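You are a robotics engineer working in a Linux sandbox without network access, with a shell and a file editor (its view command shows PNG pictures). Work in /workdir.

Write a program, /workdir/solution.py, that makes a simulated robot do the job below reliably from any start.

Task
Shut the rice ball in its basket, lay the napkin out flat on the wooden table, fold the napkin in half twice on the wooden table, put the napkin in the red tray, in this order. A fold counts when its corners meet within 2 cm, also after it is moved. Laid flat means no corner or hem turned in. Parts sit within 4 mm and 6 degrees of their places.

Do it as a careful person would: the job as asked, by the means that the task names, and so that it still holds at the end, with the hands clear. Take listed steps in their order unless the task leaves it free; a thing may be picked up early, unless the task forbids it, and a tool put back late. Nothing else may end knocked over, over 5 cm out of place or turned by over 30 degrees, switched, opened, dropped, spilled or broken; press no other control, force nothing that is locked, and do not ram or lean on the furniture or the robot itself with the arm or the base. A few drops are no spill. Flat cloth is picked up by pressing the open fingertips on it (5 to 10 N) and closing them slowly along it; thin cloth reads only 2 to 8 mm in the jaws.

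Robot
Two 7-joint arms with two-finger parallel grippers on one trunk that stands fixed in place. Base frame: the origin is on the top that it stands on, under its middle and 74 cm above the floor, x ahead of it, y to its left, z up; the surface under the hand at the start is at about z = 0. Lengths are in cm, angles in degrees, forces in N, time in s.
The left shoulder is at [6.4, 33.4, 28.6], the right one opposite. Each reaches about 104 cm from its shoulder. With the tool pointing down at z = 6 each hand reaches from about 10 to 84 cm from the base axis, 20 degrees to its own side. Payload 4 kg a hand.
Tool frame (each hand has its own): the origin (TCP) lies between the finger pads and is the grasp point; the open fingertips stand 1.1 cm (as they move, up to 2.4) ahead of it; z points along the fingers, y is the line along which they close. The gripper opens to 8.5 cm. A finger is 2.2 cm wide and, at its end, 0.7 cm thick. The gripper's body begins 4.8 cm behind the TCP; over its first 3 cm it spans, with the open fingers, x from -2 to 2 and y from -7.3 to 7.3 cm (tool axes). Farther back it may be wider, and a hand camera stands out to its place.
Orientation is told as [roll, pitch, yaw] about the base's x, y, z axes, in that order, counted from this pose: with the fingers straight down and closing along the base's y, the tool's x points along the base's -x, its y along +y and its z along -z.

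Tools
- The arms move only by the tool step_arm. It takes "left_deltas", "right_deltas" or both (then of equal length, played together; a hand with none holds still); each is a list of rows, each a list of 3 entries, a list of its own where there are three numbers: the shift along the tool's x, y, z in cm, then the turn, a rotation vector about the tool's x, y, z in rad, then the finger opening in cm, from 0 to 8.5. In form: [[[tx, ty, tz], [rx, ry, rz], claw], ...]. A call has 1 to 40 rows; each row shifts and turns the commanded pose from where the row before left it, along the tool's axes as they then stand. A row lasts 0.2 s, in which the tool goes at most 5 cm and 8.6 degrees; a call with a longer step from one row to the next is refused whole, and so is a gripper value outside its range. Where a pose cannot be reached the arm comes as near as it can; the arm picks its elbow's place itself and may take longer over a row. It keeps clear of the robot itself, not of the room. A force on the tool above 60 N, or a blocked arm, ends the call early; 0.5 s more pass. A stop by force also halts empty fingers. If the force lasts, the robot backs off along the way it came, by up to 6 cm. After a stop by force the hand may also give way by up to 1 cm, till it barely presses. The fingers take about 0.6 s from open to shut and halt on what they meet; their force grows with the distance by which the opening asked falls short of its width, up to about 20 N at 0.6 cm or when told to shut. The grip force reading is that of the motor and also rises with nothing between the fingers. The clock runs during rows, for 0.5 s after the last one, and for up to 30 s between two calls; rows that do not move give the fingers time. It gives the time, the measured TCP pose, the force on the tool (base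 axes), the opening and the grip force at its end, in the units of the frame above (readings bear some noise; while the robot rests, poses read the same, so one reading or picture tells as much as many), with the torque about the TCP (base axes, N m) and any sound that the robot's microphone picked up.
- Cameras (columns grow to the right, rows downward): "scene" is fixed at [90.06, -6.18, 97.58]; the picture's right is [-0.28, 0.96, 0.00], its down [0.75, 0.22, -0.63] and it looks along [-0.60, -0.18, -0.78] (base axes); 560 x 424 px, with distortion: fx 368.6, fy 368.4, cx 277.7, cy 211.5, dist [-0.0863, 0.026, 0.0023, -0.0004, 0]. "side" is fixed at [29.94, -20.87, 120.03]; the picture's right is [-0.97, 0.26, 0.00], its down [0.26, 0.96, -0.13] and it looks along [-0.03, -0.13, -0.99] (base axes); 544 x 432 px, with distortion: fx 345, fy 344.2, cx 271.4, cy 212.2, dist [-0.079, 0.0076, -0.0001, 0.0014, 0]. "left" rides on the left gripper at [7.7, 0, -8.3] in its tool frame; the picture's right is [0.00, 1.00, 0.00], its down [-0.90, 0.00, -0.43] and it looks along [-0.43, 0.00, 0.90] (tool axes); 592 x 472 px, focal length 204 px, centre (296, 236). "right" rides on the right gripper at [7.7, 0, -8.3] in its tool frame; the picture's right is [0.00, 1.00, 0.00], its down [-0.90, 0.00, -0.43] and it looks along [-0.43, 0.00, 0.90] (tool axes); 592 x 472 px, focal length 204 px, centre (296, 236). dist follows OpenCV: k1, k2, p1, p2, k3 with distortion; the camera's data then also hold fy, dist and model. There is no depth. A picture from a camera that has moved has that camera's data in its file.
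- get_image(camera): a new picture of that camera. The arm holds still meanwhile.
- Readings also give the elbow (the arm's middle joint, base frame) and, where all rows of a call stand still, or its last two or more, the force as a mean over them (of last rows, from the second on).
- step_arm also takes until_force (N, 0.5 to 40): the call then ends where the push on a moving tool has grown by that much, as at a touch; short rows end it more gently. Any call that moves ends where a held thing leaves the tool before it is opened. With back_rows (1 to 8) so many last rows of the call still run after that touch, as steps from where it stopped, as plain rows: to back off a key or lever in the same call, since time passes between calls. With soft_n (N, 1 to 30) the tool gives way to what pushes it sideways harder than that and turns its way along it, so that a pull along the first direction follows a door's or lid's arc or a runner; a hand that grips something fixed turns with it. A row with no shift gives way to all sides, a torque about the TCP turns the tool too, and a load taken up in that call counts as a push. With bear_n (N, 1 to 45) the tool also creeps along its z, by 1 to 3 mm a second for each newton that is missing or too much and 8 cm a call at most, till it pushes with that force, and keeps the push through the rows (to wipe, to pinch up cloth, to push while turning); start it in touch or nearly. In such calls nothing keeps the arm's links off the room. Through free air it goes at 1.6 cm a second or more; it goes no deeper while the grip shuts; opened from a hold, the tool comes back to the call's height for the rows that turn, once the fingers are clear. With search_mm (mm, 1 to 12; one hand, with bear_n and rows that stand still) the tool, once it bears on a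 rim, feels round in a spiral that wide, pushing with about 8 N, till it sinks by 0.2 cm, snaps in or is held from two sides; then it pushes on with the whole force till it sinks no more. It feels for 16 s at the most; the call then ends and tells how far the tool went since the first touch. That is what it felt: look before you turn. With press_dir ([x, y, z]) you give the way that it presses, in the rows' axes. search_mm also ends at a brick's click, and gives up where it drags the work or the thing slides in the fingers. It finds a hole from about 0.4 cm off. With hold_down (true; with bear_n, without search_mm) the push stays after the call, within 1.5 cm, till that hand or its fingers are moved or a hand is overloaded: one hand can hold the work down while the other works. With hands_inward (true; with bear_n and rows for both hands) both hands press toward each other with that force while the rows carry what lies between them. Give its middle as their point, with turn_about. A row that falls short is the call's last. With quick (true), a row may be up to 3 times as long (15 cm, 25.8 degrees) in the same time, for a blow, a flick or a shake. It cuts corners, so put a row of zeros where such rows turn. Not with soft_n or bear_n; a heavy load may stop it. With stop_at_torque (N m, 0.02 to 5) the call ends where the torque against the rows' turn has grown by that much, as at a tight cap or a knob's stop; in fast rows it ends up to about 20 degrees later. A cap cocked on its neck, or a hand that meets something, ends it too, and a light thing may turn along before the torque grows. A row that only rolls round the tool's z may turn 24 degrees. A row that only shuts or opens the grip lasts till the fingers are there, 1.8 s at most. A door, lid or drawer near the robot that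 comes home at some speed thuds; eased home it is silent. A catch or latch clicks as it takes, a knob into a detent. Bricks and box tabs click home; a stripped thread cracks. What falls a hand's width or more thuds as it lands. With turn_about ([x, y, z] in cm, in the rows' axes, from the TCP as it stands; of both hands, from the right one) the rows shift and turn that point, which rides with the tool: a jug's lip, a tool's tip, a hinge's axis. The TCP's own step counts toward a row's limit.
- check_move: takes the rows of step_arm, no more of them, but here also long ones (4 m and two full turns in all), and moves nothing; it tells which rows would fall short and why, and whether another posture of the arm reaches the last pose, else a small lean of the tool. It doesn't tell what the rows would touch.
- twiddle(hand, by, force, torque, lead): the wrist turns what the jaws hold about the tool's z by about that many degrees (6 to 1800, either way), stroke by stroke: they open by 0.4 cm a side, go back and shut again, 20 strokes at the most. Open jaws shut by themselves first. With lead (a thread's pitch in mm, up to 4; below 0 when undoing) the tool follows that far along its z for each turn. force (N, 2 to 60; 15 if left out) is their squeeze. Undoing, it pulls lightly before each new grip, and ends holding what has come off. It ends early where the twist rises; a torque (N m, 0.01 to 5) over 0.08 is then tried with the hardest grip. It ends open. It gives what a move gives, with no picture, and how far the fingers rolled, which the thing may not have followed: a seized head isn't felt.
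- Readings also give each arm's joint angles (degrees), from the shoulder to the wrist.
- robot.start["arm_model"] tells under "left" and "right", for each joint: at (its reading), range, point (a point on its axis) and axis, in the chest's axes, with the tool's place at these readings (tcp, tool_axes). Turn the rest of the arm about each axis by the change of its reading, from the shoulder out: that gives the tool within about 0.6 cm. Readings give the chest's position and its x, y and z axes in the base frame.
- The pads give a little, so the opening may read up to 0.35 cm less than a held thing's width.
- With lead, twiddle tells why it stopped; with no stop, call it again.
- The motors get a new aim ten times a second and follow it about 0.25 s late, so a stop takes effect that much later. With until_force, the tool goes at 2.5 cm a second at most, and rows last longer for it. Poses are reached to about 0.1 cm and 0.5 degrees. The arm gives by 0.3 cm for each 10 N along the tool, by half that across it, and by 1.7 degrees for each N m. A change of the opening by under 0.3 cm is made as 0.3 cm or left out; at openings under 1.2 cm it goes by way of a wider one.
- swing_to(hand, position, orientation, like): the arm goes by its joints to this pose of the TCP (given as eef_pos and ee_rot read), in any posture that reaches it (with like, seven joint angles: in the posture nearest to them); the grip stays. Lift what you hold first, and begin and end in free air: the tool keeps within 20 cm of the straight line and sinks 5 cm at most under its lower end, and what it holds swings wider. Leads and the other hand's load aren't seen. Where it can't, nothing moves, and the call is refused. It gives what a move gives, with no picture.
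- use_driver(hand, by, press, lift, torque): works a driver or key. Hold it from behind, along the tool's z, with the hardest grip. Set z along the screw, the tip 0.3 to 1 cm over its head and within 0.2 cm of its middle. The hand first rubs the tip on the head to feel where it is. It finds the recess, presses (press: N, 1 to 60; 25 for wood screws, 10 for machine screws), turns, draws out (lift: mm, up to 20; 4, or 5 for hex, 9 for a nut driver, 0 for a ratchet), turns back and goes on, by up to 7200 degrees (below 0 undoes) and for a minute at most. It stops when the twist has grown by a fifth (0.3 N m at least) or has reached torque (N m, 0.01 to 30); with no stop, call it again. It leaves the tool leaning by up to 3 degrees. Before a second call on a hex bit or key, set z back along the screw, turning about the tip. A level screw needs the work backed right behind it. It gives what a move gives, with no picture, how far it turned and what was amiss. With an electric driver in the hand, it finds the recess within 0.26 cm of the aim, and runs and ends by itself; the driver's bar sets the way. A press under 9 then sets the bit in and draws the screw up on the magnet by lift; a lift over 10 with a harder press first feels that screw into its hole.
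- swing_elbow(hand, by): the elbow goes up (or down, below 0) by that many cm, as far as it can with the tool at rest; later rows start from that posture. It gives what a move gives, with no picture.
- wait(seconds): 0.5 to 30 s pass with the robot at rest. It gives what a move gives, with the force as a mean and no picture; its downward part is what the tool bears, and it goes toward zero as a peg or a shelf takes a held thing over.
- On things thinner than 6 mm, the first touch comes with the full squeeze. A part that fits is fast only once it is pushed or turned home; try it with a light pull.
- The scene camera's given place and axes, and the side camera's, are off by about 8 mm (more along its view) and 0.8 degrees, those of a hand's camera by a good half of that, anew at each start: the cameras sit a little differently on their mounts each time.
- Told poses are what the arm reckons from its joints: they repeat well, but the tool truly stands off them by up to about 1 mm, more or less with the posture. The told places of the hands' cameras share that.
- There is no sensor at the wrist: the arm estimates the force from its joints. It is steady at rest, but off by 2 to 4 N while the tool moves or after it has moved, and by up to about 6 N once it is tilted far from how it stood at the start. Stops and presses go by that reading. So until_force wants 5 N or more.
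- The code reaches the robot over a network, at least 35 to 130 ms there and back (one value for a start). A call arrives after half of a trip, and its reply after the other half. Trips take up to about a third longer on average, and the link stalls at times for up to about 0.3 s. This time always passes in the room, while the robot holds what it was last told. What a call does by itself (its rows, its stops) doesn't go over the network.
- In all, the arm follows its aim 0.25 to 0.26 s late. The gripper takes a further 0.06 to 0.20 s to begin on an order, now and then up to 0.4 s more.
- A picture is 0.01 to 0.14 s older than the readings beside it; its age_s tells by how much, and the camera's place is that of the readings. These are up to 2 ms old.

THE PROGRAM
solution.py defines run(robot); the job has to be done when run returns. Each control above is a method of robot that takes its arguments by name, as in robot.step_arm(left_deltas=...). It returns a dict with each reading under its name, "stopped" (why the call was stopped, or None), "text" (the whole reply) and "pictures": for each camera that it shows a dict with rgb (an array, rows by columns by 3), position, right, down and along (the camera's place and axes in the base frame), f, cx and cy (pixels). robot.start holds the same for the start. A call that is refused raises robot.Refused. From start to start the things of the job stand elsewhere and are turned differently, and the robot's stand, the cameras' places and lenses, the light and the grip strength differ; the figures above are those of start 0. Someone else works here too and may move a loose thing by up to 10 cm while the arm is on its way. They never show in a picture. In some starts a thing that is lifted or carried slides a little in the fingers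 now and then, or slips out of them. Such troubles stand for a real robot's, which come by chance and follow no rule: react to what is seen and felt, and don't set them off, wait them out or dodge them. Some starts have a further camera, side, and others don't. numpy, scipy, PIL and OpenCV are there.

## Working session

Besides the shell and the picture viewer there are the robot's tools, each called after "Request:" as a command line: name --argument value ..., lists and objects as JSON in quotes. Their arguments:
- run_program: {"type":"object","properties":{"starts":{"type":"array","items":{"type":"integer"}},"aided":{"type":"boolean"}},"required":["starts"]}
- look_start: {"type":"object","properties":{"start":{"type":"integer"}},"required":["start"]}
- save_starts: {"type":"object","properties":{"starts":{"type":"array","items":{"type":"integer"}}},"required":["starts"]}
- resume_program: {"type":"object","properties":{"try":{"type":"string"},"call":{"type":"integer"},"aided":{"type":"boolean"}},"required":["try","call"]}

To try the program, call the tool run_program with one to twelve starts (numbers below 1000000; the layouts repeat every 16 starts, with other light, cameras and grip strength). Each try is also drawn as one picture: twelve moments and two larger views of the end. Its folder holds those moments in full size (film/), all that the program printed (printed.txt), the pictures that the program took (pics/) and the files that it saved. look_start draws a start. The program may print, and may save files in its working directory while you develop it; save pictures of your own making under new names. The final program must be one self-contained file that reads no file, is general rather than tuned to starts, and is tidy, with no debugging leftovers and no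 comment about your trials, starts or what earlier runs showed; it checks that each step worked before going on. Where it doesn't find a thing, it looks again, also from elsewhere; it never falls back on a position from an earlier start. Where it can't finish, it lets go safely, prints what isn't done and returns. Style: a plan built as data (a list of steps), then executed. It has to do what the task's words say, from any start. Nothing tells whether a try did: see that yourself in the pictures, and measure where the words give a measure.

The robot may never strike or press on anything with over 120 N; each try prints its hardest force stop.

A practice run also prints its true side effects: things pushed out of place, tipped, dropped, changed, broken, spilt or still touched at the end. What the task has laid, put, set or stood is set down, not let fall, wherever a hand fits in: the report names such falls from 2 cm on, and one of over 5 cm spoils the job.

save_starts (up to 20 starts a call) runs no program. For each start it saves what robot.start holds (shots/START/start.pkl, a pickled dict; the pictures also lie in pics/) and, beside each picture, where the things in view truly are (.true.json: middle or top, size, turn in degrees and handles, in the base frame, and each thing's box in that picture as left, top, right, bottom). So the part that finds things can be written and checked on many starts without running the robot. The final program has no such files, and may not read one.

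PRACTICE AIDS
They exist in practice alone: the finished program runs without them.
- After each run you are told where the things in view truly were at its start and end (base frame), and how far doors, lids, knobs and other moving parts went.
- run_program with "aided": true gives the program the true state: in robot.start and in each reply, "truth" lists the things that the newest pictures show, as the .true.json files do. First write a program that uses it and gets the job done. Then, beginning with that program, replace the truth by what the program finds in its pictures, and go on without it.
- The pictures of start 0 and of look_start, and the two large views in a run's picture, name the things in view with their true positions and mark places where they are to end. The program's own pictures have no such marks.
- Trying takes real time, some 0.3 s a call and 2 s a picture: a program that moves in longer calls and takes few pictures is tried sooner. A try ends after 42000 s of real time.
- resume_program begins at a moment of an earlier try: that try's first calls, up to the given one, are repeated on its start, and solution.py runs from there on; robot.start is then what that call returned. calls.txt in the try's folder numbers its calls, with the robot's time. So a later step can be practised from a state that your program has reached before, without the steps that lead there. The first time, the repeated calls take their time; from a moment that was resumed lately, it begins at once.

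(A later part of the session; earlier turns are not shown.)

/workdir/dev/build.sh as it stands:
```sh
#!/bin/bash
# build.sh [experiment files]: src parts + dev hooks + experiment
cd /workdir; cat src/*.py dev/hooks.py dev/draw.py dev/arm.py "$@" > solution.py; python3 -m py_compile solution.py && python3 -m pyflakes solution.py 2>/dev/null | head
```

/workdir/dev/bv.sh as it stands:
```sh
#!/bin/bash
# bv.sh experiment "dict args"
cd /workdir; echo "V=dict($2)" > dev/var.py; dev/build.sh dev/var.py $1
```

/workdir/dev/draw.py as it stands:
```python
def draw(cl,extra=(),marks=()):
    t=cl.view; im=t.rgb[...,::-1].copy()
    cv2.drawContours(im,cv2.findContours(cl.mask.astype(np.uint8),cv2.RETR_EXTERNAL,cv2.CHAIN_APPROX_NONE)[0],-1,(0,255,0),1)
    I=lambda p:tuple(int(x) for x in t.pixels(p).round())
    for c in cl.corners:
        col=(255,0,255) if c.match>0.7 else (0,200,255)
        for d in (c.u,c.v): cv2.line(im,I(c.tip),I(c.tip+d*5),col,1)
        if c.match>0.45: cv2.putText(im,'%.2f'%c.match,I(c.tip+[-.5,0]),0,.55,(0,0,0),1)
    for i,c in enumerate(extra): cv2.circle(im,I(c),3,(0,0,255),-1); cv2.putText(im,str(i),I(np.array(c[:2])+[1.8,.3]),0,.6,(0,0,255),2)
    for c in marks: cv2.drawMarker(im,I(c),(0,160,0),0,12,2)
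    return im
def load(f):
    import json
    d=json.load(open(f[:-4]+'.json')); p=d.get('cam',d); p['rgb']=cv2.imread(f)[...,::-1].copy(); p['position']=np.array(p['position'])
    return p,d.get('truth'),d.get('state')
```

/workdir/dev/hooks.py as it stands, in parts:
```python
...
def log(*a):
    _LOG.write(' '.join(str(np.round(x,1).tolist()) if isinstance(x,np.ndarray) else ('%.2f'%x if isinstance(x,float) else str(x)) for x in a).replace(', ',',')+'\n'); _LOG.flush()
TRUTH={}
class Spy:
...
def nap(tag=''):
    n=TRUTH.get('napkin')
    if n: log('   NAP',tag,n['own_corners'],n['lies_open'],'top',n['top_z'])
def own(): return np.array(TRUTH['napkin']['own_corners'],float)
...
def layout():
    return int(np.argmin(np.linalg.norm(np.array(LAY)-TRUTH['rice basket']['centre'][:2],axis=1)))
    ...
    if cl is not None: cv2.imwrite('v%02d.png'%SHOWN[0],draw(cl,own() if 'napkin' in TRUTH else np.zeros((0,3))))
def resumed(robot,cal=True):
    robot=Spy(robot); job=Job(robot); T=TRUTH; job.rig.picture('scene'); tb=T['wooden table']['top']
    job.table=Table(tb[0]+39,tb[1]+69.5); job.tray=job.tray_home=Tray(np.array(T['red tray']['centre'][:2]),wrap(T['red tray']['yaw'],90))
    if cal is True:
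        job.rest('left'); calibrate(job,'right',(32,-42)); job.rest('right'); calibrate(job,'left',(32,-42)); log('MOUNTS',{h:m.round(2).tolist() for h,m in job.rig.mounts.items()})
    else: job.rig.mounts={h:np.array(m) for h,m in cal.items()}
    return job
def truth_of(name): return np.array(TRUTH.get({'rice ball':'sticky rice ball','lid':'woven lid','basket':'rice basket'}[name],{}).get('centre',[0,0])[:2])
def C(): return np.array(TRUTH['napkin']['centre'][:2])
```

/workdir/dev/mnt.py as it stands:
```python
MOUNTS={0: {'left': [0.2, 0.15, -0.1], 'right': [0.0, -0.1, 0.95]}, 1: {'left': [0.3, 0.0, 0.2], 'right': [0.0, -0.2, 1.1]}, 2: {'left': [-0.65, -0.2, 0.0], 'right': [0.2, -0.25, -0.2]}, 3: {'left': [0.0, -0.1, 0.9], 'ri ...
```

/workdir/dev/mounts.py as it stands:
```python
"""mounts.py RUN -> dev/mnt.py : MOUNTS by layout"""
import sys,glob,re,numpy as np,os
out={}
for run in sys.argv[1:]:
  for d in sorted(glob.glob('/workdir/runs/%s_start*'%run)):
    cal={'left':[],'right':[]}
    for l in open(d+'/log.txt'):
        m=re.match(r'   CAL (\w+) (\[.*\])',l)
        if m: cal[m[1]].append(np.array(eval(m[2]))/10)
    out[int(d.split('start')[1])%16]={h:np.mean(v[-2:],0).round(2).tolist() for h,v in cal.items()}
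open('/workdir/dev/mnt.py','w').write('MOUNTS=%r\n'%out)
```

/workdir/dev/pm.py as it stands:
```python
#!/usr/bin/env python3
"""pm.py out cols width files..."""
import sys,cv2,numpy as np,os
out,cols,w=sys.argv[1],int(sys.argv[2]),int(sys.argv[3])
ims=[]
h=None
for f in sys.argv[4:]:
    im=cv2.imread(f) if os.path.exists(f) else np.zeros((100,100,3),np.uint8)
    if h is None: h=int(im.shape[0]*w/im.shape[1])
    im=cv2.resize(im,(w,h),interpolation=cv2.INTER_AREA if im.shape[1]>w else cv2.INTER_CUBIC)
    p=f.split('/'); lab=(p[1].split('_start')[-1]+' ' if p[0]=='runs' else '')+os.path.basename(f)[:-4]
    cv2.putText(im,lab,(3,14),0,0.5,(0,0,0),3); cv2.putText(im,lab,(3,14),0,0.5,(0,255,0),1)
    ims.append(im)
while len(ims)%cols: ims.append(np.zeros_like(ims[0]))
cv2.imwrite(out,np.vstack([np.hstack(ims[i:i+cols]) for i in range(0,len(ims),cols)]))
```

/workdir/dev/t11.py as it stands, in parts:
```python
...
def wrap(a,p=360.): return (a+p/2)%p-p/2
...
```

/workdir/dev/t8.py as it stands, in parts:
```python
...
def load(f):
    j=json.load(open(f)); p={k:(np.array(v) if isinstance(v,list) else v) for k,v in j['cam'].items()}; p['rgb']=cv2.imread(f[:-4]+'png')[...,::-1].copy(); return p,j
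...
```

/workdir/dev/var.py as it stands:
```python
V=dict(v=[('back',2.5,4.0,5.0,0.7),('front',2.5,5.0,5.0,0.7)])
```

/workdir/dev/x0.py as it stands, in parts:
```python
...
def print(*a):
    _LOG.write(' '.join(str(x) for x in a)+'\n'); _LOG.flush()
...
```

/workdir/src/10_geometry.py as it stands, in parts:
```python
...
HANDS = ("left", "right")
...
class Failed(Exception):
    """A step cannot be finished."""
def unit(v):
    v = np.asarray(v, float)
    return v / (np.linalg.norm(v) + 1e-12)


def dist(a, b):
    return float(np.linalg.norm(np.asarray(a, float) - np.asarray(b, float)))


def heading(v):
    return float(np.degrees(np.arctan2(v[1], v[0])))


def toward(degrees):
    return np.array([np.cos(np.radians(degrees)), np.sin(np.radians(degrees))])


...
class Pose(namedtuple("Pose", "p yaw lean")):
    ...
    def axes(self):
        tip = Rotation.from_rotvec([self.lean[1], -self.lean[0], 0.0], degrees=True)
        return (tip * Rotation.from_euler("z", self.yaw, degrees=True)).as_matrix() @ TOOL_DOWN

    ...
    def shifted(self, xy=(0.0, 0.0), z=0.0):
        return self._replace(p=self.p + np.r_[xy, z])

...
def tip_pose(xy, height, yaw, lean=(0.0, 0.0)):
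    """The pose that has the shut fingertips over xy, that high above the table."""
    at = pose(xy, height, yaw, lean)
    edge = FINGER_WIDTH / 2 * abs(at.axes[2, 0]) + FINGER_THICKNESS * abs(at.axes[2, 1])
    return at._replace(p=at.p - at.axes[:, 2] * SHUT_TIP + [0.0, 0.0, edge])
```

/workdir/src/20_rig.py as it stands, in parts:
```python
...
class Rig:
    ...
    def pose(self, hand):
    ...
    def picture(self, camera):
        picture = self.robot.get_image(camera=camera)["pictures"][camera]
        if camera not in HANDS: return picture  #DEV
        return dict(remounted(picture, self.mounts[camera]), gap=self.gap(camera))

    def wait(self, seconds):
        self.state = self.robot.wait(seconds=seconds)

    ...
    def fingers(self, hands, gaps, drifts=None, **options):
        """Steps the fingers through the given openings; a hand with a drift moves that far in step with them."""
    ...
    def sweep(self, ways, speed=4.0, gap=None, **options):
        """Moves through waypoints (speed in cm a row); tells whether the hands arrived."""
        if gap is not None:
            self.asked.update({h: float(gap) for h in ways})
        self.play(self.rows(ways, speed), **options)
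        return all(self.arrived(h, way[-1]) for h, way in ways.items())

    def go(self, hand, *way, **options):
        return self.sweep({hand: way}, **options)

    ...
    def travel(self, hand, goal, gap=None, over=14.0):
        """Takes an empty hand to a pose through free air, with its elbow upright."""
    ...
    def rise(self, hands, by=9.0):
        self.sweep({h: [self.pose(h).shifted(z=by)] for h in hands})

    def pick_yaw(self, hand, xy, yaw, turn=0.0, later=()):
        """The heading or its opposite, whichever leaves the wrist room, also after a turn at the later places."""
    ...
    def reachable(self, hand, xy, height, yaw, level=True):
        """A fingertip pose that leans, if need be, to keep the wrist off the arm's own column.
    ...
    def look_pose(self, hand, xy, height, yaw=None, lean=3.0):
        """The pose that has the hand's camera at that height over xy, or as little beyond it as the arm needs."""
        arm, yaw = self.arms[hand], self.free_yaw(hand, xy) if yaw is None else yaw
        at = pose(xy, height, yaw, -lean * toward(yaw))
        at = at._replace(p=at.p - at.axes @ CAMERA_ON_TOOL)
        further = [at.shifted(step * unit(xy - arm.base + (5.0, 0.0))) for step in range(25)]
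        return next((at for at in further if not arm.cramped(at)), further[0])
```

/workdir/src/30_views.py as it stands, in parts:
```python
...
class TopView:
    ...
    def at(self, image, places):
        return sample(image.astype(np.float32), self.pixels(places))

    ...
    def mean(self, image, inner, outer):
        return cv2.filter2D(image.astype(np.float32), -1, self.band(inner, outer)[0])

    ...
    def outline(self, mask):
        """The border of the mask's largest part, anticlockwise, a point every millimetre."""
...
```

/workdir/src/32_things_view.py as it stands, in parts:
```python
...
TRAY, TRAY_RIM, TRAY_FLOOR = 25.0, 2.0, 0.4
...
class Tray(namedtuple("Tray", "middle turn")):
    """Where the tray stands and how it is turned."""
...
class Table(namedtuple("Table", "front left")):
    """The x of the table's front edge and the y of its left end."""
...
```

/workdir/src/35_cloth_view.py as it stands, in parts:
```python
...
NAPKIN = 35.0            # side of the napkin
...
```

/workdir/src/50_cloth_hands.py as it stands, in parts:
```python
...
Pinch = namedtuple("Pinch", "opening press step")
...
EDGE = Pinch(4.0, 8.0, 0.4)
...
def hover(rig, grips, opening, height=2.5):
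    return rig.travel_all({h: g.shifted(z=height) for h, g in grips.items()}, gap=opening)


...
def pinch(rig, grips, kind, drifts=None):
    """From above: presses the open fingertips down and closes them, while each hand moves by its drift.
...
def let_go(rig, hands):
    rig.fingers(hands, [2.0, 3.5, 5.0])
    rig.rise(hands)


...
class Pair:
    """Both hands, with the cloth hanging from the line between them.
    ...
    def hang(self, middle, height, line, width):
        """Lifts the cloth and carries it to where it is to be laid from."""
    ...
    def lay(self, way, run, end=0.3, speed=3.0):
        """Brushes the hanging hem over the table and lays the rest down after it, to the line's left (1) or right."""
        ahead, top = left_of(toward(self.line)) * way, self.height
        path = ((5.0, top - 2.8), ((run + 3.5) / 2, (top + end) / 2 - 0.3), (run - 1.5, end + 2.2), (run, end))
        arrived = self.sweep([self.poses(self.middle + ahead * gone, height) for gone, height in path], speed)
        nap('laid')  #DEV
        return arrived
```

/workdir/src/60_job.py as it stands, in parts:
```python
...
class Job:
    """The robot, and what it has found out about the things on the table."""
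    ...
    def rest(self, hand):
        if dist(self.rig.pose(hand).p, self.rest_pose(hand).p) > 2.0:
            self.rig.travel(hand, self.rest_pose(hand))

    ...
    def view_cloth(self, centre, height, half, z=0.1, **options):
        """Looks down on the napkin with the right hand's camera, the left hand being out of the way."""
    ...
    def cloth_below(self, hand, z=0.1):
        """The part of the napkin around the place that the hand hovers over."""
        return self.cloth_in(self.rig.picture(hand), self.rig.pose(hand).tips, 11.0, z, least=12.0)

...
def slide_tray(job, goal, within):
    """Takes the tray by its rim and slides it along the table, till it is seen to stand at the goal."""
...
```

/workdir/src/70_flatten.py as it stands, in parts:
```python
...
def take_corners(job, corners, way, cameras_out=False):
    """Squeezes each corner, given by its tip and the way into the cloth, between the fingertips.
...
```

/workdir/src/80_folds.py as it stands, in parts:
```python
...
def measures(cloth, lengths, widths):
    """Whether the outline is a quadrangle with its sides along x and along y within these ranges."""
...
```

```bash
cd /workdir; python3 - <<'E'
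p='dev/hooks.py'; s=open(p).read()
i=s.index("def resumed("); j=s.index("def truth_of")
s=s[:i]+'''def resumed(robot):
    robot=Spy(robot); job=Job(robot); T=TRUTH; job.rig.picture('scene'); tb=T['wooden table']['top']
    job.table=Table(tb[0]+39,tb[1]+69.5); job.tray=job.tray_home=Tray(np.array(T['red tray']['centre'][:2]),wrap(T['red tray']['yaw'],90))
    job.rig.mounts={h:np.array(m) for h,m in MOUNTS[layout()].items()}; job.places['napkin']=C()
    return job
def stack(tag):
    if 'napkin' not in TRUTH: return
    c=own(); m=np.median(c[:,:2],0)
    log('   ST',tag,'%.1f/%.1f'%(max(dist(a,b) for a in c for b in c),max(dist(a[:2],b[:2]) for a in c for b in c)),' '.join('(%.1f %.1f|%.1f)'%(*(p[:2]-m),p[2]) for p in c),'o%.2f t%.1f'%(TRUTH['napkin']['lies_open'],TRUTH['napkin']['top_z']))
'''+s[j:]
open(p,'w').write(s)
E
sed -i 's#dev/arm.py#dev/mnt.py#' dev/build.sh
cat > dev/e22.py <<'E'
def run(robot):
    job=resumed(robot); rig=job.rig; stack('start')
    c=own(); top=c[c[:,2].argmax()]; spot=np.median(c[:,:2],0)+(-0.6,-0.9)
    job.rest('right')
    for hold in (1,8,28):
        g=tip_pose(spot+(-4,0),1.0,rig.pick_yaw('left',spot,90.))
        hover(rig,{'left':g},0.0,3.0); rig.go('left',g); rig.go('left',g.shifted((4,0)),speed=1.); stack('over')
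        rig.fingers(['left'],[0.]*5,bear_n=6.); rig.wait(hold); stack('held')
        rig.rise(['left'],6.); rig.wait(1.); stack('after%d'%hold)
    rig.wait(25); stack('later')
E
dev/build.sh dev/e22.py
```

```text
(no output)
```

Request:
resume_program --try "044_start117" --call 170 --aided true

```text
start 117: the program ran to its end; ended at 384 s after 24 calls; force stops 0; side effects: rice tray was pushed out of place; picture: runs/045_start117/film.png
truly, at the start (base frame, cm): rice basket middle [50.1, -52.0, 4.0], turned 79.0 degrees; sticky rice ball middle [44.7, -42.6, 2.2], turned 94.0 degrees; woven lid middle [44.7, -75.7, 4.0], turned -74.0 degrees; napkin middle [19.9, -77.2, 1.8], its own corners [[23.6, -72.8, 0.1], [30.3, -80.8, 1.0], [21.9, -85.2, 0.1], [5.3, -68.8, 0.1]], 34% lying open; wooden table top [16.5, -22.5, 0.0], turned -90.0 degrees; rice tray top [33.1, 2.4, 0.4], turned 67.0 degrees; rice board middle [43.1, -69.9, 0.5], turned 85.0 degrees; red tray middle [33.1, 2.4, 1.0], turned 67.0 degrees
truly, at the end (base frame, cm): rice basket middle [50.1, -52.0, 4.0], turned 79.0 degrees; sticky rice ball middle [50.1, -51.9, 5.6], turned 96.0 degrees; woven lid middle [50.1, -51.9, 7.6], turned -74.0 degrees; napkin middle [42.7, -11.9, 0.3], its own corners [[51.0, -4.0, 2.1], [51.4, -3.6, 0.9], [50.6, -3.5, 0.5], [50.7, -3.6, 0.1]], 25% lying open; wooden table top [16.5, -22.5, 0.0], turned -90.0 degrees; rice tray top [38.1, 32.5, 0.4], turned 89.0 degrees; red tray middle [38.1, 32.5, 1.0], turned 89.0 degrees; rice board middle [43.1, -69.9, 0.5], turned 85.0 degrees
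```

```bash
cd /workdir; grep -h "ST " $(ls -d runs/* | tail -1)/log.txt
```

```text
   ST start 2.3/0.8 (0.1 -0.4|2.3) (0.6 -0.1|1.0) (-0.2 0.1|0.6) (-0.1 0.1|0.1) o0.25 t2.3
   ST over 1.6/0.9 (0.5 -0.2|1.5) (0.4 -0.1|1.0) (-0.4 0.0|0.5) (-0.3 0.0|0.1) o0.25 t1.5
   ST held 1.1/1.1 (0.6 -0.1|0.2) (0.4 0.0|0.1) (-0.5 0.1|0.1) (-0.4 0.0|0.0) o0.26 t1.5
   ST after1 2.1/0.8 (0.1 -0.4|2.1) (0.5 0.0|0.9) (-0.2 0.1|0.5) (-0.1 0.0|0.1) o0.25 t2.1
   ST over 1.7/0.9 (0.4 -0.2|1.6) (0.4 0.0|0.8) (-0.4 0.1|0.4) (-0.3 0.0|0.1) o0.25 t1.6
   ST held 1.0/1.0 (0.6 -0.1|0.2) (0.4 0.0|0.1) (-0.4 0.1|0.1) (-0.4 0.0|0.0) o0.26 t1.5
   ST after8 2.0/0.8 (0.1 -0.4|2.1) (0.5 0.0|0.9) (-0.3 0.1|0.5) (-0.1 0.0|0.1) o0.25 t2.1
   ST over 1.5/0.9 (0.4 -0.2|1.4) (0.3 0.0|0.7) (-0.5 0.1|0.4) (-0.3 0.0|0.1) o0.25 t1.5
   ST held 1.1/1.1 (0.6 -0.1|0.3) (0.4 0.0|0.1) (-0.5 0.0|0.1) (-0.4 -0.1|0.0) o0.25 t1.5
   ST after28 2.1/0.8 (0.1 -0.4|2.1) (0.5 0.0|0.9) (-0.2 0.1|0.5) (-0.1 0.0|0.1) o0.25 t2.1
   ST later 2.1/0.8 (0.1 -0.4|2.1) (0.5 0.0|0.9) (-0.2 0.1|0.5) (-0.1 0.0|0.1) o0.25 t2.1
```

```bash
cd /workdir; ls runs | tail -3; sed -n 200,218p src/20_rig.py
```

```text
044_start122
044_start123
045_start117
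                return True
        order = sorted(goals, key=lambda h: -min(dist(self.pose(other).p[:2], goals[h].p[:2]) for other in HANDS if other != h))
        late = [h for h in order if not self.travel(h, goals[h], gap=gap, over=over)]
        return all([self.travel(h, goals[h], gap=gap, over=over) for h in late])

    def rise(self, hands, by=9.0):
        self.sweep({h: [self.pose(h).shifted(z=by)] for h in hands})

    def pick_yaw(self, hand, xy, yaw, turn=0.0, later=()):
        """The heading or its opposite, whichever leaves the wrist room, also after a turn at the later places."""
        arm, now = self.arms[hand], self.pose(hand).yaw

        def worth(choice):
            first = arm.unwind(pose(xy, 5.0, choice))
            rooms = [arm.wrist_room(at) for at in [first] + [pose(place, 5.0, first.yaw + turn) for place in later]]
            return min(*rooms, 45.0) - 0.05 * abs(first.yaw - now), first.yaw

        return max(worth(yaw), worth(yaw + 180.0))[1]
```

```bash
cd /workdir; cat > dev/e23.py <<'E'
def fold2(job, v):
    rig, hand = job.rig, "left"
    ends = job.cloth.ends()[::v.get('dir',-1)]
    share = v.get('share',.5)           # 0: hem side, 1: crease side
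    start, goal = (e[0]+(e[1]-e[0])*share for e in ends)
    way, outside = unit(goal - start), v.get('out',0.4)
    K = Pinch(*v.get('K',EDGE))
    spot = start + way * (K.opening / 2 - outside)
    grip = rig.reachable(hand, spot, 0.0, rig.pick_yaw(hand, spot, heading(way) + 90.0, later=[goal]))
    job.rest("right")
    hover(rig, {hand: grip}, K.opening, 10.0)
    cloth = job.cloth_below(hand, 0.2)
    edge = cloth.outline[np.linalg.norm(cloth.outline - start, axis=1) < 2.0] if cloth else []
    grip = grip.shifted(way * ((edge.mean(0) - start) @ way))
    def look():
        if v.get('look'): rig.picture('right')
    if v.get('look'):
        rig.travel('right', rig.look_pose('right', (start+goal)/2+(0,-19), 20., 270., lean=-20.)); rig.picture('scene')
    pinch(rig, {hand: grip}, K, {hand: way * K.opening / 2}); look()
    held, carry = rig.pose(hand), NAPKIN - 2 * (K.opening - outside) + v.get('more',0.)
    def along(gone, height):
        return tip_pose(held.tips[:2] + way * gone, height, held.yaw, held.lean)
    H=v.get('H',8.)
    arc = ((0.02, 2.0), (0.15, .7*H), (0.5, H), (0.85, .7*H), (1.0, 2.5), (1.0, 0.9))
    if v.get('look'):
        for share_, height in arc[1:]: rig.go(hand, along(carry * share_, height), speed=2.0); nap('arc'); look()
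    else: rig.go(hand, *[along(carry * s, height) for s, height in arc], speed=2.0)
    stack('down')
    rig.fingers([hand], np.linspace(1.3, 3.0, 4)); stack('opened'); look()
    rig.go(hand, along(carry + 6.0, 1.2), speed=1.0); stack('swept'); look()
    aside = ends[1][0]-goal; aside=aside-way*(aside@way); aside=aside-unit(aside)*2.0
    rig.go(hand, along(carry + 6.0, 5.0), *[along(carry + ahead, height).shifted(aside)
                                            for ahead, height in ((-4.0, 5.0), (-4.0, 1.2))], speed=3.0)
    rig.go(hand, along(carry + 6.0, 1.0).shifted(aside), speed=1.0)
    rig.rise([hand]); stack('brushed'); look()
    return measures(job.view_cloth(goal - way * NAPKIN / 4, 30.0, 16.0, 0.3), (16.0, 18.6), (16.0, 18.6))

def transfer(job, v):
    rig = job.rig
    beside = Tray(np.array([min(39.0, job.table.front - 12.0), job.cloth.outline[:, 1].max() + TRAY / 2 + 5.0]), 0.0)
    if not slide_tray(job, beside, 1.5):
        raise Failed("the tray could not be brought to the napkin")
    log('   MARK tray beside, call', rig.robot.n)
    tips = job.cloth.ends()[1]
    line = heading(tips[1] - tips[0])
    if not take_corners(job, {"left": (tips[0], toward(line - 45.0)), "right": (tips[1], toward(line - 135.0))}, 1, True):
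        let_go(rig, HANDS)
        return False
    stack('pinched'); rig.picture('left'); rig.picture('right'); rig.picture('scene')
    pair = Pair(rig)
    end = job.tray.middle + toward(job.tray.turn) * (NAPKIN / 4 - 0.3)
    pair.hang(end - toward(job.tray.turn) * 23.0, NAPKIN / 2 + 1.5, job.tray.turn - 90.0, pair.width)
    rig.picture('scene'); stack('hung')
    pair.lay(1, 23.0, TRAY_FLOOR + 0.4, speed=2.2); stack('laid')
    let_go(rig, HANDS)
    job.view_cloth(job.tray.middle, 30.0, 16.0, TRAY_FLOOR + 0.3, beside_tray=False)
    stack('tray')

def run(robot):
    job=resumed(robot); rig=job.rig
    job.view_cloth(C(),46.,24.,.2)
    fold2(job,V); log('   MARK folded, call', rig.robot.n)
    if V.get('T'): transfer(job,V)
E
cat > dev/st.sh <<'E'
#!/bin/bash
cd /workdir; for d in $(ls -d runs/* | tail -${1:-1}); do echo "== ${d#runs/}"; grep -hE "^   (ST|MARK|PINCH)|!!|REFUSED" $d/log.txt | grep -v "mean force" | sed -E 's/^ +//; s/^ST //; s/ bias.*//; s/^(#[0-9]+).*!!/\1/' | cut -c1-130; grep -A30 Traceback $d/printed.txt | tail -4; done
E
chmod +x dev/st.sh; dev/bv.sh dev/e23.py "dir=-1,look=1,T=1"
```

```text
(no output)
```

Request:
resume_program --try "044_start115" --call 173 --aided true

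```text
start 115: the program ran to its end; ended at 425 s after 68 calls; force stops 0; side effects: rice tray was pushed out of place; picture: runs/046_start115/film.png
truly, at the start (base frame, cm): rice basket middle [45.6, -49.8, 4.0], turned -93.0 degrees; sticky rice ball middle [44.6, -64.0, 3.2], turned -109.0 degrees; woven lid middle [38.7, -77.8, 3.9], turned 124.0 degrees; napkin middle [20.2, -77.7, 1.7], its own corners [[24.9, -76.5, 0.1], [29.3, -81.7, 1.8], [21.9, -93.3, 0.1], [5.9, -72.1, 0.1]], 34% lying open; wooden table top [16.5, -22.5, 0.0], turned -90.0 degrees; rice tray top [35.6, 5.2, 0.4], turned 79.0 degrees; rice board middle [41.5, -69.5, 0.5], turned 90.0 degrees; red tray middle [35.6, 5.2, 1.0], turned 79.0 degrees
truly, at the end (base frame, cm): rice basket middle [46.2, -50.5, 4.0], turned -89.0 degrees; sticky rice ball middle [46.2, -50.5, 5.6], turned -106.0 degrees; woven lid middle [46.3, -50.6, 7.6], turned 128.0 degrees; napkin middle [39.5, 14.7, 1.3], its own corners [[26.8, 12.9, 0.8], [25.9, 10.3, 2.8], [44.5, 26.2, 0.9], [27.4, 13.5, 0.7]], 25% lying open; wooden table top [16.5, -22.5, 0.0], turned -90.0 degrees; rice tray top [38.7, 18.0, 0.4], turned 90.0 degrees; red tray middle [38.7, 18.0, 1.0], turned 90.0 degrees
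```

```bash
cd /workdir; dev/st.sh; ls $(ls -d runs/* | tail -1)/*.png | xargs -n1 basename | tr '\n' ' '
```

```text
== 046_start115
PINCH [0.19]
down 23.0/23.0 (-4.8 0.2|0.6) (4.8 -5.6|0.3) (17.3 4.2|0.1) (-5.3 -0.2|0.5) o0.32 t3.2
opened 23.0/23.0 (-4.9 0.2|0.6) (4.8 -5.9|0.7) (17.3 4.2|0.1) (-5.3 -0.2|0.5) o0.33 t3.2
swept 19.5/19.5 (-2.6 0.2|0.9) (2.5 -5.8|0.8) (16.1 4.1|0.1) (-2.9 -0.2|0.6) o0.30 t3.2
brushed 22.7/22.6 (0.2 0.1|0.5) (-3.8 -1.2|1.2) (18.1 4.5|0.1) (-0.2 -0.0|0.2) o0.31 t2.9
MARK folded,call 37
MARK tray beside,call 48
PINCH [0.26,0.29]
pinched 22.1/22.1 (0.1 0.1|0.2) (-3.2 -1.4|0.1) (18.8 0.6|0.2) (-0.1 -0.1|0.1) o0.25 t4.4
hung 23.9/15.9 (-0.2 -0.1|2.5) (-2.2 -2.7|1.4) (2.1 12.6|19.2) (0.2 0.1|2.5) o0.11 t22.7
laid 24.9/24.8 (-0.3 -0.3|0.8) (-1.3 -2.8|2.7) (18.8 11.7|0.7) (0.3 0.3|0.7) o0.23 t4.6
tray 24.5/24.5 (-0.3 -0.3|0.8) (-1.2 -2.9|2.8) (17.4 13.0|0.9) (0.3 0.3|0.7) o0.25 t4.5
film.png p001_scene.png p003_right.png p006_left.png p009_scene.png p015_right.png p017_right.png p019_right.png p021_right.png p023_right.png p025_right.png p027_right.png p029_right.png p033_right.png p037_right.png p040_left.png p048_left.png p052_left.png p053_right.png p059_left.png p060_right.png p061_scene.png p063_scene.png p068_right.png v01.png v02.png v03.png v04.png v05.png v06.png 
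```

```bash
cd /workdir; d=runs/046_start115; python3 dev/pm.py v/a.png 4 400 $d/p006_left.png $d/p015_right.png $d/p017_right.png $d/p019_right.png $d/p021_right.png $d/p023_right.png $d/p025_right.png $d/p029_right.png; grep -n "#1[0-4] \|#[78] " $d/log.txt | cut -c1-200; python3 -c "
import json
for n in ('p001_scene','p009_scene','p037_right'): print(json.load(open('$d/'+n+'.json'))['truth']['rice basket'])"
```

```text
9:#7 t=333.6 swing R [33.6,-40.9,14.8] [0,-20,-90] g2.53/0 F[1,0,0] el[16,-33,69] j7=60 
10:#8 t=334.4 step_ R [33.6,-41.0,14.9] [0,-20,-90] g2.53/0 F[-1,-2,1] el[16,-32,70] j7=61 
12:#10 t=336.2 step_ L [50.0,-11.9,2.8] [0,0,90] g4.00/0 F[0,0,0] el[36,11,49] j7=34 
13:#11 t=337.8 step_ L [50.1,-12.0,2.3] [0,0,90] g4.03/2 F[-2,0,8] el[36,11,49] j7=34 
14:#12 t=340.5 step_ L [48.3,-12.0,2.5] [-1,0,90] g0.26/8 F[1,-1,7] el[35,11,50] j7=31 
15:#13 t=341.3 step_ L [48.3,-12.0,2.5] [-1,0,90] g0.26/8 F[1,-1,7] el[35,11,50] j7=31 
16:#14 t=342.5 step_ L [48.1,-12.0,2.6] [0,0,90] g0.19/8 F[0,-1,3] el[35,11,50] j7=31 
{'name': 'rice basket', 'centre': [46.2, -50.5, 4.0], 'size': [9.0, 9.0, 8.0], 'yaw': -89.0, 'tilt': 0, 'foot_top_z': [0.0, 8.0]}
{'name': 'rice basket', 'centre': [46.2, -50.5, 4.0], 'size': [9.0, 9.0, 8.0], 'yaw': -89.0, 'tilt': 0, 'foot_top_z': [0.0, 8.0]}
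{'name': 'rice basket', 'centre': [46.2, -50.5, 4.0], 'size': [9.0, 9.0, 8.0], 'yaw': -89.0, 'tilt': 0, 'foot_top_z': [0.0, 8.0]}
```

View /workdir/v/a.png

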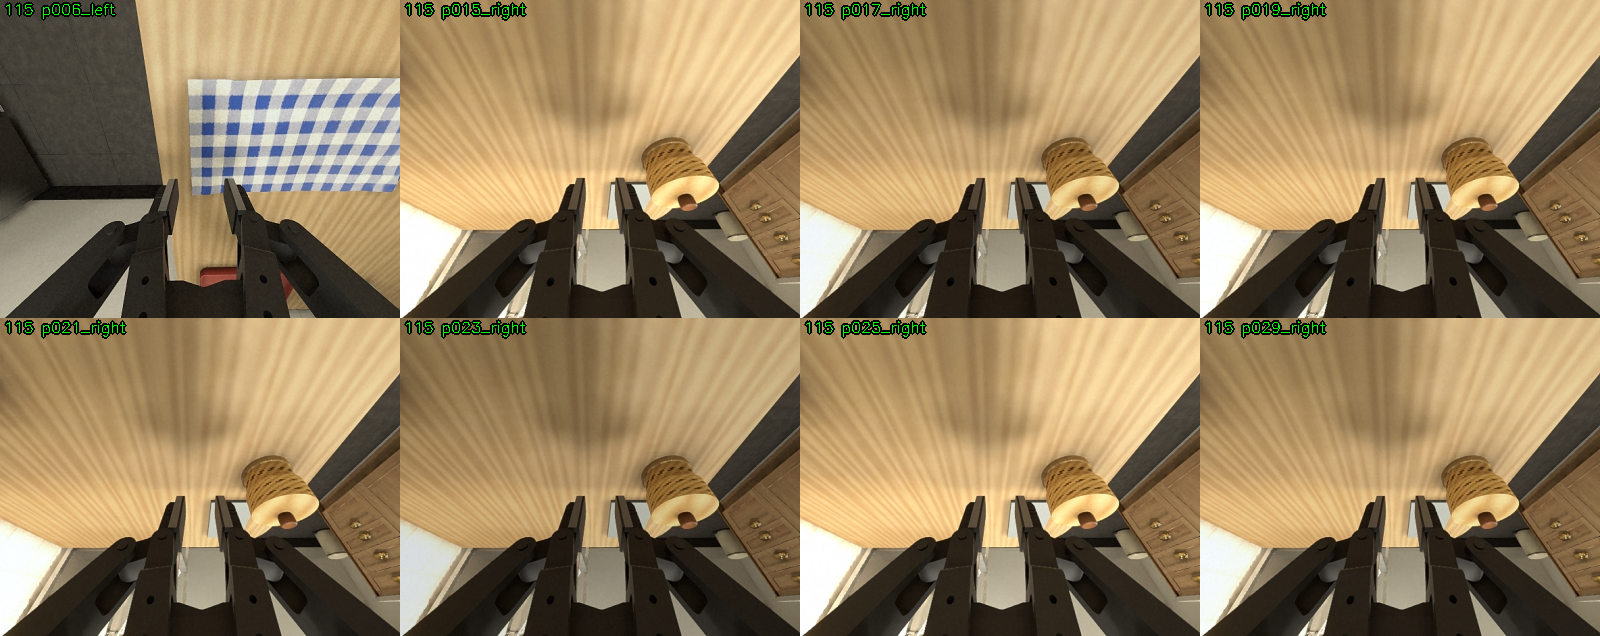

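```bash
cd /workdir; python3 - <<'E'
p='dev/e23.py'; s=open(p).read()
s=s.replace("(start+goal)/2+(0,-19), 20., 270., lean=-20.","(start+goal)/2+(-3,-17), 20., 270., lean=55.")
s=s.replace("    grip = rig.reachable(hand, spot, 0.0, rig.pick_yaw(hand, spot, heading(way) + 90.0, later=[goal]))\n","    grip = tip_pose(spot, 0.0, rig.pick_yaw(hand, spot, heading(way) + 90.0, later=[goal]), way*v.get('lean',3.))\n")
open(p,'w').write(s)
E
dev/bv.sh dev/e23.py "dir=-1,look=1,T=1"; python3 - <<'E'
exec(open('/workdir/dev/off.py').read())
g=tip_pose((0,0),0,90.,np.array([-3.,0])); print(g.axes.round(3)); print([ (g.p+g.axes@[0,s*2,2.3]).round(2) for s in (1,-1)])
E
```

```text
[[-0.    -0.999 -0.052]
 [-1.     0.     0.   ]
 [ 0.     0.052 -0.999]]
[array([-1.99,  0.  ,  0.29]), array([ 2.01, -0.  ,  0.08])]
```

Request:
resume_program --try "044_start115" --call 173 --aided true

```text
start 115: the program ran to its end; ended at 430 s after 69 calls; force stops 0; side effects: rice tray was pushed out of place; picture: runs/047_start115/film.png
truly, at the start (base frame, cm): rice basket middle [45.6, -49.8, 4.0], turned -93.0 degrees; sticky rice ball middle [44.6, -64.0, 3.2], turned -109.0 degrees; woven lid middle [38.7, -77.8, 3.9], turned 124.0 degrees; napkin middle [20.2, -77.7, 1.7], its own corners [[24.9, -76.5, 0.1], [29.3, -81.7, 1.8], [21.9, -93.3, 0.1], [5.9, -72.1, 0.1]], 34% lying open; wooden table top [16.5, -22.5, 0.0], turned -90.0 degrees; rice tray top [35.6, 5.2, 0.4], turned 79.0 degrees; rice board middle [41.5, -69.5, 0.5], turned 90.0 degrees; red tray middle [35.6, 5.2, 1.0], turned 79.0 degrees
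truly, at the end (base frame, cm): rice basket middle [46.2, -50.5, 4.0], turned -89.0 degrees; woven lid middle [46.3, -50.6, 7.6], turned 128.0 degrees; napkin middle [40.2, 15.5, 1.0], its own corners [[32.3, 23.8, 0.5], [31.2, 23.9, 0.6], [31.2, 23.1, 1.0], [32.3, 23.1, 0.5]], 24% lying open; wooden table top [16.5, -22.5, 0.0], turned -90.0 degrees; rice tray top [38.6, 14.9, 0.4], turned 90.0 degrees; red tray middle [38.6, 14.9, 1.0], turned 90.0 degrees
```

```bash
cd /workdir; dev/st.sh; d=$(ls -d runs/* | tail -1); python3 dev/pm.py v/a.png 3 520 $(ls $d/p0[123]*_right.png | head -9)
```

```text
== 047_start115
PINCH [0.19]
down 9.4/9.4 (-3.8 1.1|0.7) (3.9 -0.8|2.5) (3.8 -4.1|0.8) (-4.2 0.8|0.6) o0.24 t3.4
opened 8.9/8.9 (-3.4 0.4|0.8) (3.4 -0.0|1.8) (4.5 -3.0|0.6) (-3.8 0.1|0.7) o0.24 t3.2
swept 1.4/1.3 (0.7 0.1|0.3) (-0.4 0.4|0.2) (-0.3 -0.8|0.5) (0.3 -0.1|0.2) o0.25 t2.9
brushed 1.4/1.4 (0.8 0.1|0.3) (-0.3 0.4|0.1) (-0.3 -0.8|0.4) (0.3 -0.1|0.2) o0.25 t2.9
MARK folded,call 38
MARK tray beside,call 49
PINCH [0.35,0.26]
pinched 1.4/1.4 (0.7 0.1|0.2) (-0.3 0.5|0.2) (-0.5 -0.6|0.6) (0.3 -0.1|0.1) o0.20 t3.9
hung 3.2/3.2 (1.2 -0.3|8.2) (-1.1 1.1|7.9) (-1.9 0.3|8.4) (1.1 -0.6|8.1) o0.11 t22.1
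laid 1.6/1.3 (0.6 0.2|0.6) (-0.5 0.4|1.3) (-0.5 -0.2|1.5) (0.5 -0.5|0.5) o0.20 t4.2
tray 1.4/1.4 (0.5 0.3|0.5) (-0.6 0.4|0.6) (-0.6 -0.4|1.0) (0.5 -0.4|0.5) o0.24 t2.9
```

View /workdir/v/a.png

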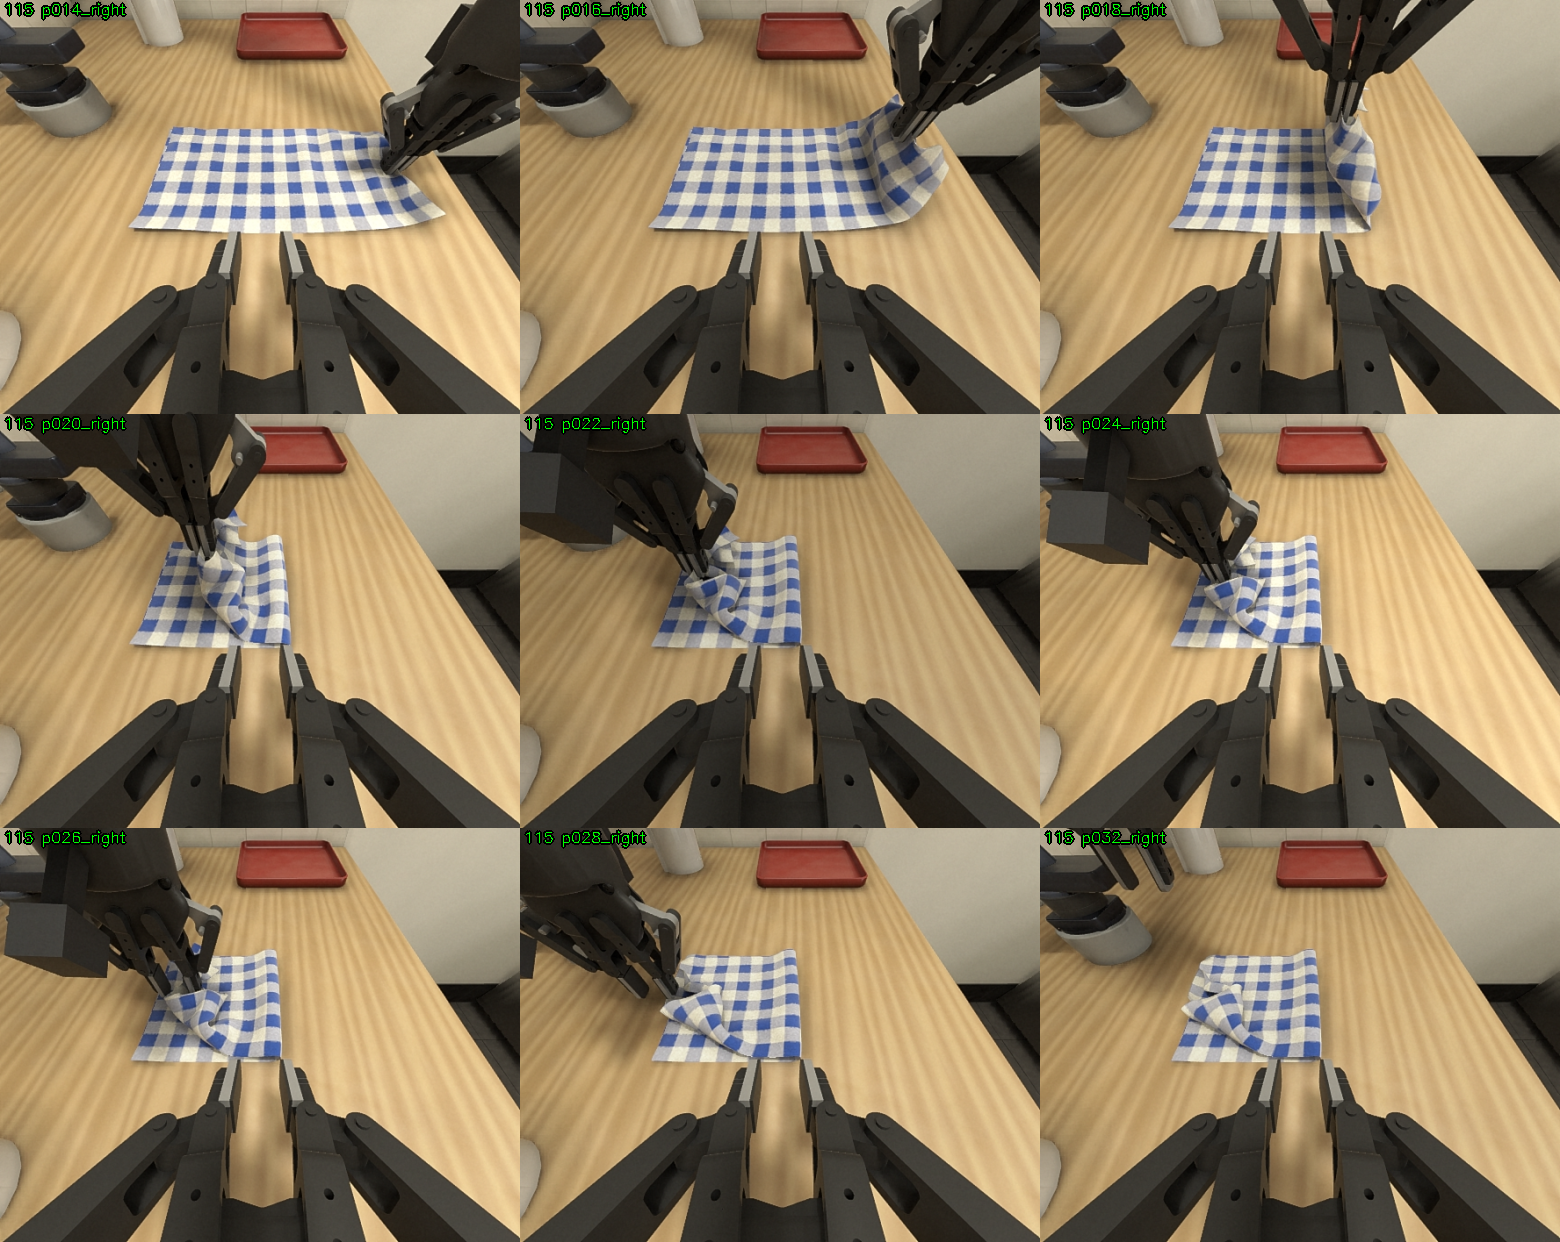

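```bash
cd /workdir
python3 - <<'E'
s=open('/workdir/dev/e23.py').read()
t=s[s.index("def transfer"):s.index("def run(")]
open('/workdir/dev/e24.py','w').write('''def fold2(job, v):
    rig = job.rig
    goal, start = job.cloth.ends()
    way, outside, K = unit(goal.mean(0) - start.mean(0)), v.get('out',0.4), Pinch(*v.get('K',EDGE))
    across = unit(start[1]-start[0]); a,b = v.get('inset',(4.2,0.9))
    edges = {'left': start[0]+across*a, 'right': start[1]-across*b}
    yaws = {'left': heading(way)+90, 'right': heading(way)-90}
    grips = {h: tip_pose(e + way*(K.opening/2-outside), 0.0, yaws[h], way*v.get('lean',3.)) for h,e in edges.items()}
    hover(rig, grips, K.opening, 10.0)
    for h,e in edges.items():
        cloth = job.cloth_below(h, 0.2)
        off = cloth.outline - e
        edge = cloth.outline[(abs(off@across)<0.8)&(abs(off@way)<2.0)]
        d = np.median((edge-e)@way); log('   MARK edge',h,float(d))
        grips[h] = grips[h].shifted(way*d)
    rig.picture('scene')
    pinch(rig, grips, K, {h: way * K.opening / 2 for h in HANDS}); nap('pinched')
    held, carry = {h: rig.pose(h) for h in HANDS}, NAPKIN - 2 * (K.opening - outside) + v.get('more',0.)
    def along(*stations):
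        return {h: [tip_pose(at.tips[:2] + way*gone, height, at.yaw) for gone,height in stations] for h,at in held.items()}
    H=v.get('H',8.)
    arc = ((0.02, 2.0), (0.15, .7*H), (0.5, H), (0.85, .7*H), (1.0, 2.5), (1.0, 0.9))
    rig.sweep(along(*[(carry*s,z) for s,z in arc]), 2.0); stack('down'); rig.picture('scene')
    rig.fingers(HANDS, np.linspace(1.3, 3.0, 4)); stack('opened')
    rig.sweep(along((carry + 6.0, 1.2)), 1.0); stack('swept')
    rig.rise(HANDS)
    ok=measures(job.view_cloth(goal.mean(0) - way * NAPKIN / 4, 30.0, 16.0, 0.3), (16.0, 18.6), (16.0, 18.6)); stack('seen')
    return ok
'''+t+'''def run(robot):
    job=resumed(robot); rig=job.rig
    job.view_cloth(C(),46.,24.,.2)
    log('   MARK folded', fold2(job,V), rig.robot.n)
    if V.get('T'): transfer(job,V)
''')
E
dev/bv.sh dev/e24.py "T=0"
```

```text
(no output)
```

Request:
resume_program --try "044_start115" --call 173 --aided true

```text
start 115: the program ran to its end; ended at 355 s after 21 calls; force stops 0; side effects: rice tray was pushed out of place; picture: runs/048_start115/film.png
truly, at the start (base frame, cm): rice basket middle [45.6, -49.8, 4.0], turned -93.0 degrees; sticky rice ball middle [44.6, -64.0, 3.2], turned -109.0 degrees; woven lid middle [38.7, -77.8, 3.9], turned 124.0 degrees; napkin middle [20.2, -77.7, 1.7], its own corners [[24.9, -76.5, 0.1], [29.3, -81.7, 1.8], [21.9, -93.3, 0.1], [5.9, -72.1, 0.1]], 34% lying open; wooden table top [16.5, -22.5, 0.0], turned -90.0 degrees; rice tray top [35.6, 5.2, 0.4], turned 79.0 degrees; rice board middle [41.5, -69.5, 0.5], turned 90.0 degrees; red tray middle [35.6, 5.2, 1.0], turned 79.0 degrees
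truly, at the end (base frame, cm): rice basket middle [46.2, -50.5, 4.0], turned -89.0 degrees; woven lid middle [46.3, -50.6, 7.6], turned 128.0 degrees; napkin middle [25.1, -11.5, 0.6], its own corners [[16.4, -3.0, 0.7], [23.7, -3.2, 1.1], [25.7, -3.8, 1.4], [15.9, -3.5, 0.6]], 26% lying open; wooden table top [16.5, -22.5, 0.0], turned -90.0 degrees; rice tray top [37.8, 33.1, 0.4], turned 90.0 degrees; red tray middle [37.8, 33.1, 1.0], turned 90.0 degrees
```

```bash
cd /workdir; dev/st.sh; d=$(ls -d runs/* | tail -1); grep -E "^#.* L .* R " $d/log.txt | cut -c1-190 | tail -12;  python3 dev/pm.py v/a.png 3 520 $(ls $d/p0*_*.png | tail -5)
```

```text
== 048_start115
MARK edge left 0.18
MARK edge right 0.50
PINCH [0.29,0.45]
#15 right hand out of reach,approached as far as the arm can: row 15 (row 15: joint 4 at its end (1 is at the shoulder); short by 
down 9.7/7.7 (-3.5 0.8|0.5) (3.5 -0.3|6.0) (3.6 -1.0|6.2) (-4.0 0.4|0.4) o0.26 t7.0
opened 9.8/9.8 (-3.6 0.4|0.7) (3.7 0.1|1.1) (5.7 -0.4|1.4) (-4.1 -0.1|0.6) o0.26 t3.3
#18 right hand out of reach,approached as far as the arm can: row 3 (row 3: joint 4,7 at its end (1 is at the shoulder); short by 
swept 9.8/9.8 (-3.6 0.4|0.7) (3.7 0.1|1.1) (5.7 -0.4|1.4) (-4.1 -0.1|0.6) o0.26 t3.3
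seen 9.8/9.8 (-3.6 0.4|0.7) (3.7 0.1|1.1) (5.7 -0.4|1.4) (-4.1 -0.1|0.6) o0.26 t3.3
MARK folded True 21
#2 t=323.8 step_ L [37.0,27.0,24.0] [0,0,179] g2.50/0 F[0,0,1] el[10,33,70] j7=-10 R [26.1,-11.8,37.4] [0,3,-180] g2.53/0 F[0,0,1] el[4,-36,71] j7=-47 
#10 t=337.5 step_ L [49.9,-7.2,2.7] [-3,0,-90] g4.00/0 F[-1,-1,-1] el[32,10,52] j7=-129 R [49.5,-19.9,2.8] [3,0,90] g4.03/0 F[1,1,1] el[33,-22,59] j7=-96 
#11 t=339.1 step_ L [50.0,-7.2,2.3] [-2,0,-90] g4.03/1 F[-1,0,8] el[32,10,52] j7=-129 R [49.6,-19.9,2.4] [3,0,90] g4.06/1 F[0,0,7] el[33,-22,59] j7=-96 
#12 t=341.7 step_ L [48.2,-7.4,2.5] [-3,0,-90] g0.35/8 F[1,-1,9] el[31,10,53] j7=-129 R [47.7,-19.9,2.5] [3,0,90] g0.45/10 F[2,0,8] el[32,-22,60] j7=-96 
#13 t=342.5 step_ L [48.2,-7.4,2.5] [-3,0,-90] g0.32/8 F[0,-1,8] el[31,10,53] j7=-129 R [47.7,-19.9,2.5] [3,0,90] g0.45/9 F[2,0,8] el[32,-22,60] j7=-96 
#14 t=343.7 step_ L [47.9,-7.3,2.5] [-3,0,-90] g0.29/6 F[-1,-2,4] el[31,10,53] j7=-129 R [47.4,-19.9,2.6] [3,0,90] g0.45/9 F[1,0,0] el[32,-22,60] j7=-96 
#15 t=347.6 step_ L [23.4,-7.2,7.5] [0,0,-90] g0.29/5 F[-1,-1,-1] el[15,11,63] j7=-153 R [23.8,-19.9,7.8] [0,0,90] g0.45/9 F[-1,0,-1] el[17,-27,69] j7=-133 !! right hand out of reach,approac
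#17 t=349.2 step_ L [23.4,-7.1,7.5] [0,0,-90] g3.01/0 F[-1,0,0] el[15,11,63] j7=-152 R [23.8,-19.9,7.8] [0,0,90] g2.94/0 F[-1,0,-1] el[17,-27,69] j7=-133 
#18 t=350.8 step_ L [21.9,-7.1,6.9] [0,0,-90] g3.01/0 F[0,-1,0] el[14,10,63] j7=-154 R [22.9,-19.8,7.6] [0,0,90] g2.94/0 F[-1,-2,0] el[22,-32,67] j7=-175 !! right hand out of reach,approache
#19 t=352.4 step_ L [21.8,-7.1,15.8] [0,0,-90] g3.01/0 F[-1,-1,0] el[12,16,66] j7=-155 R [23.0,-19.8,16.6] [0,0,90] g2.94/0 F[0,0,1] el[8,-35,71] j7=-133 
#20 t=355.1 step_ L [37.0,27.0,24.2] [0,0,-90] g3.01/0 F[-1,-1,-1] el[10,31,71] j7=-98 R [24.6,-4.6,21.3] [0,3,90] g2.94/0 F[0,-1,-1] el[19,-29,68] j7=-166 
```

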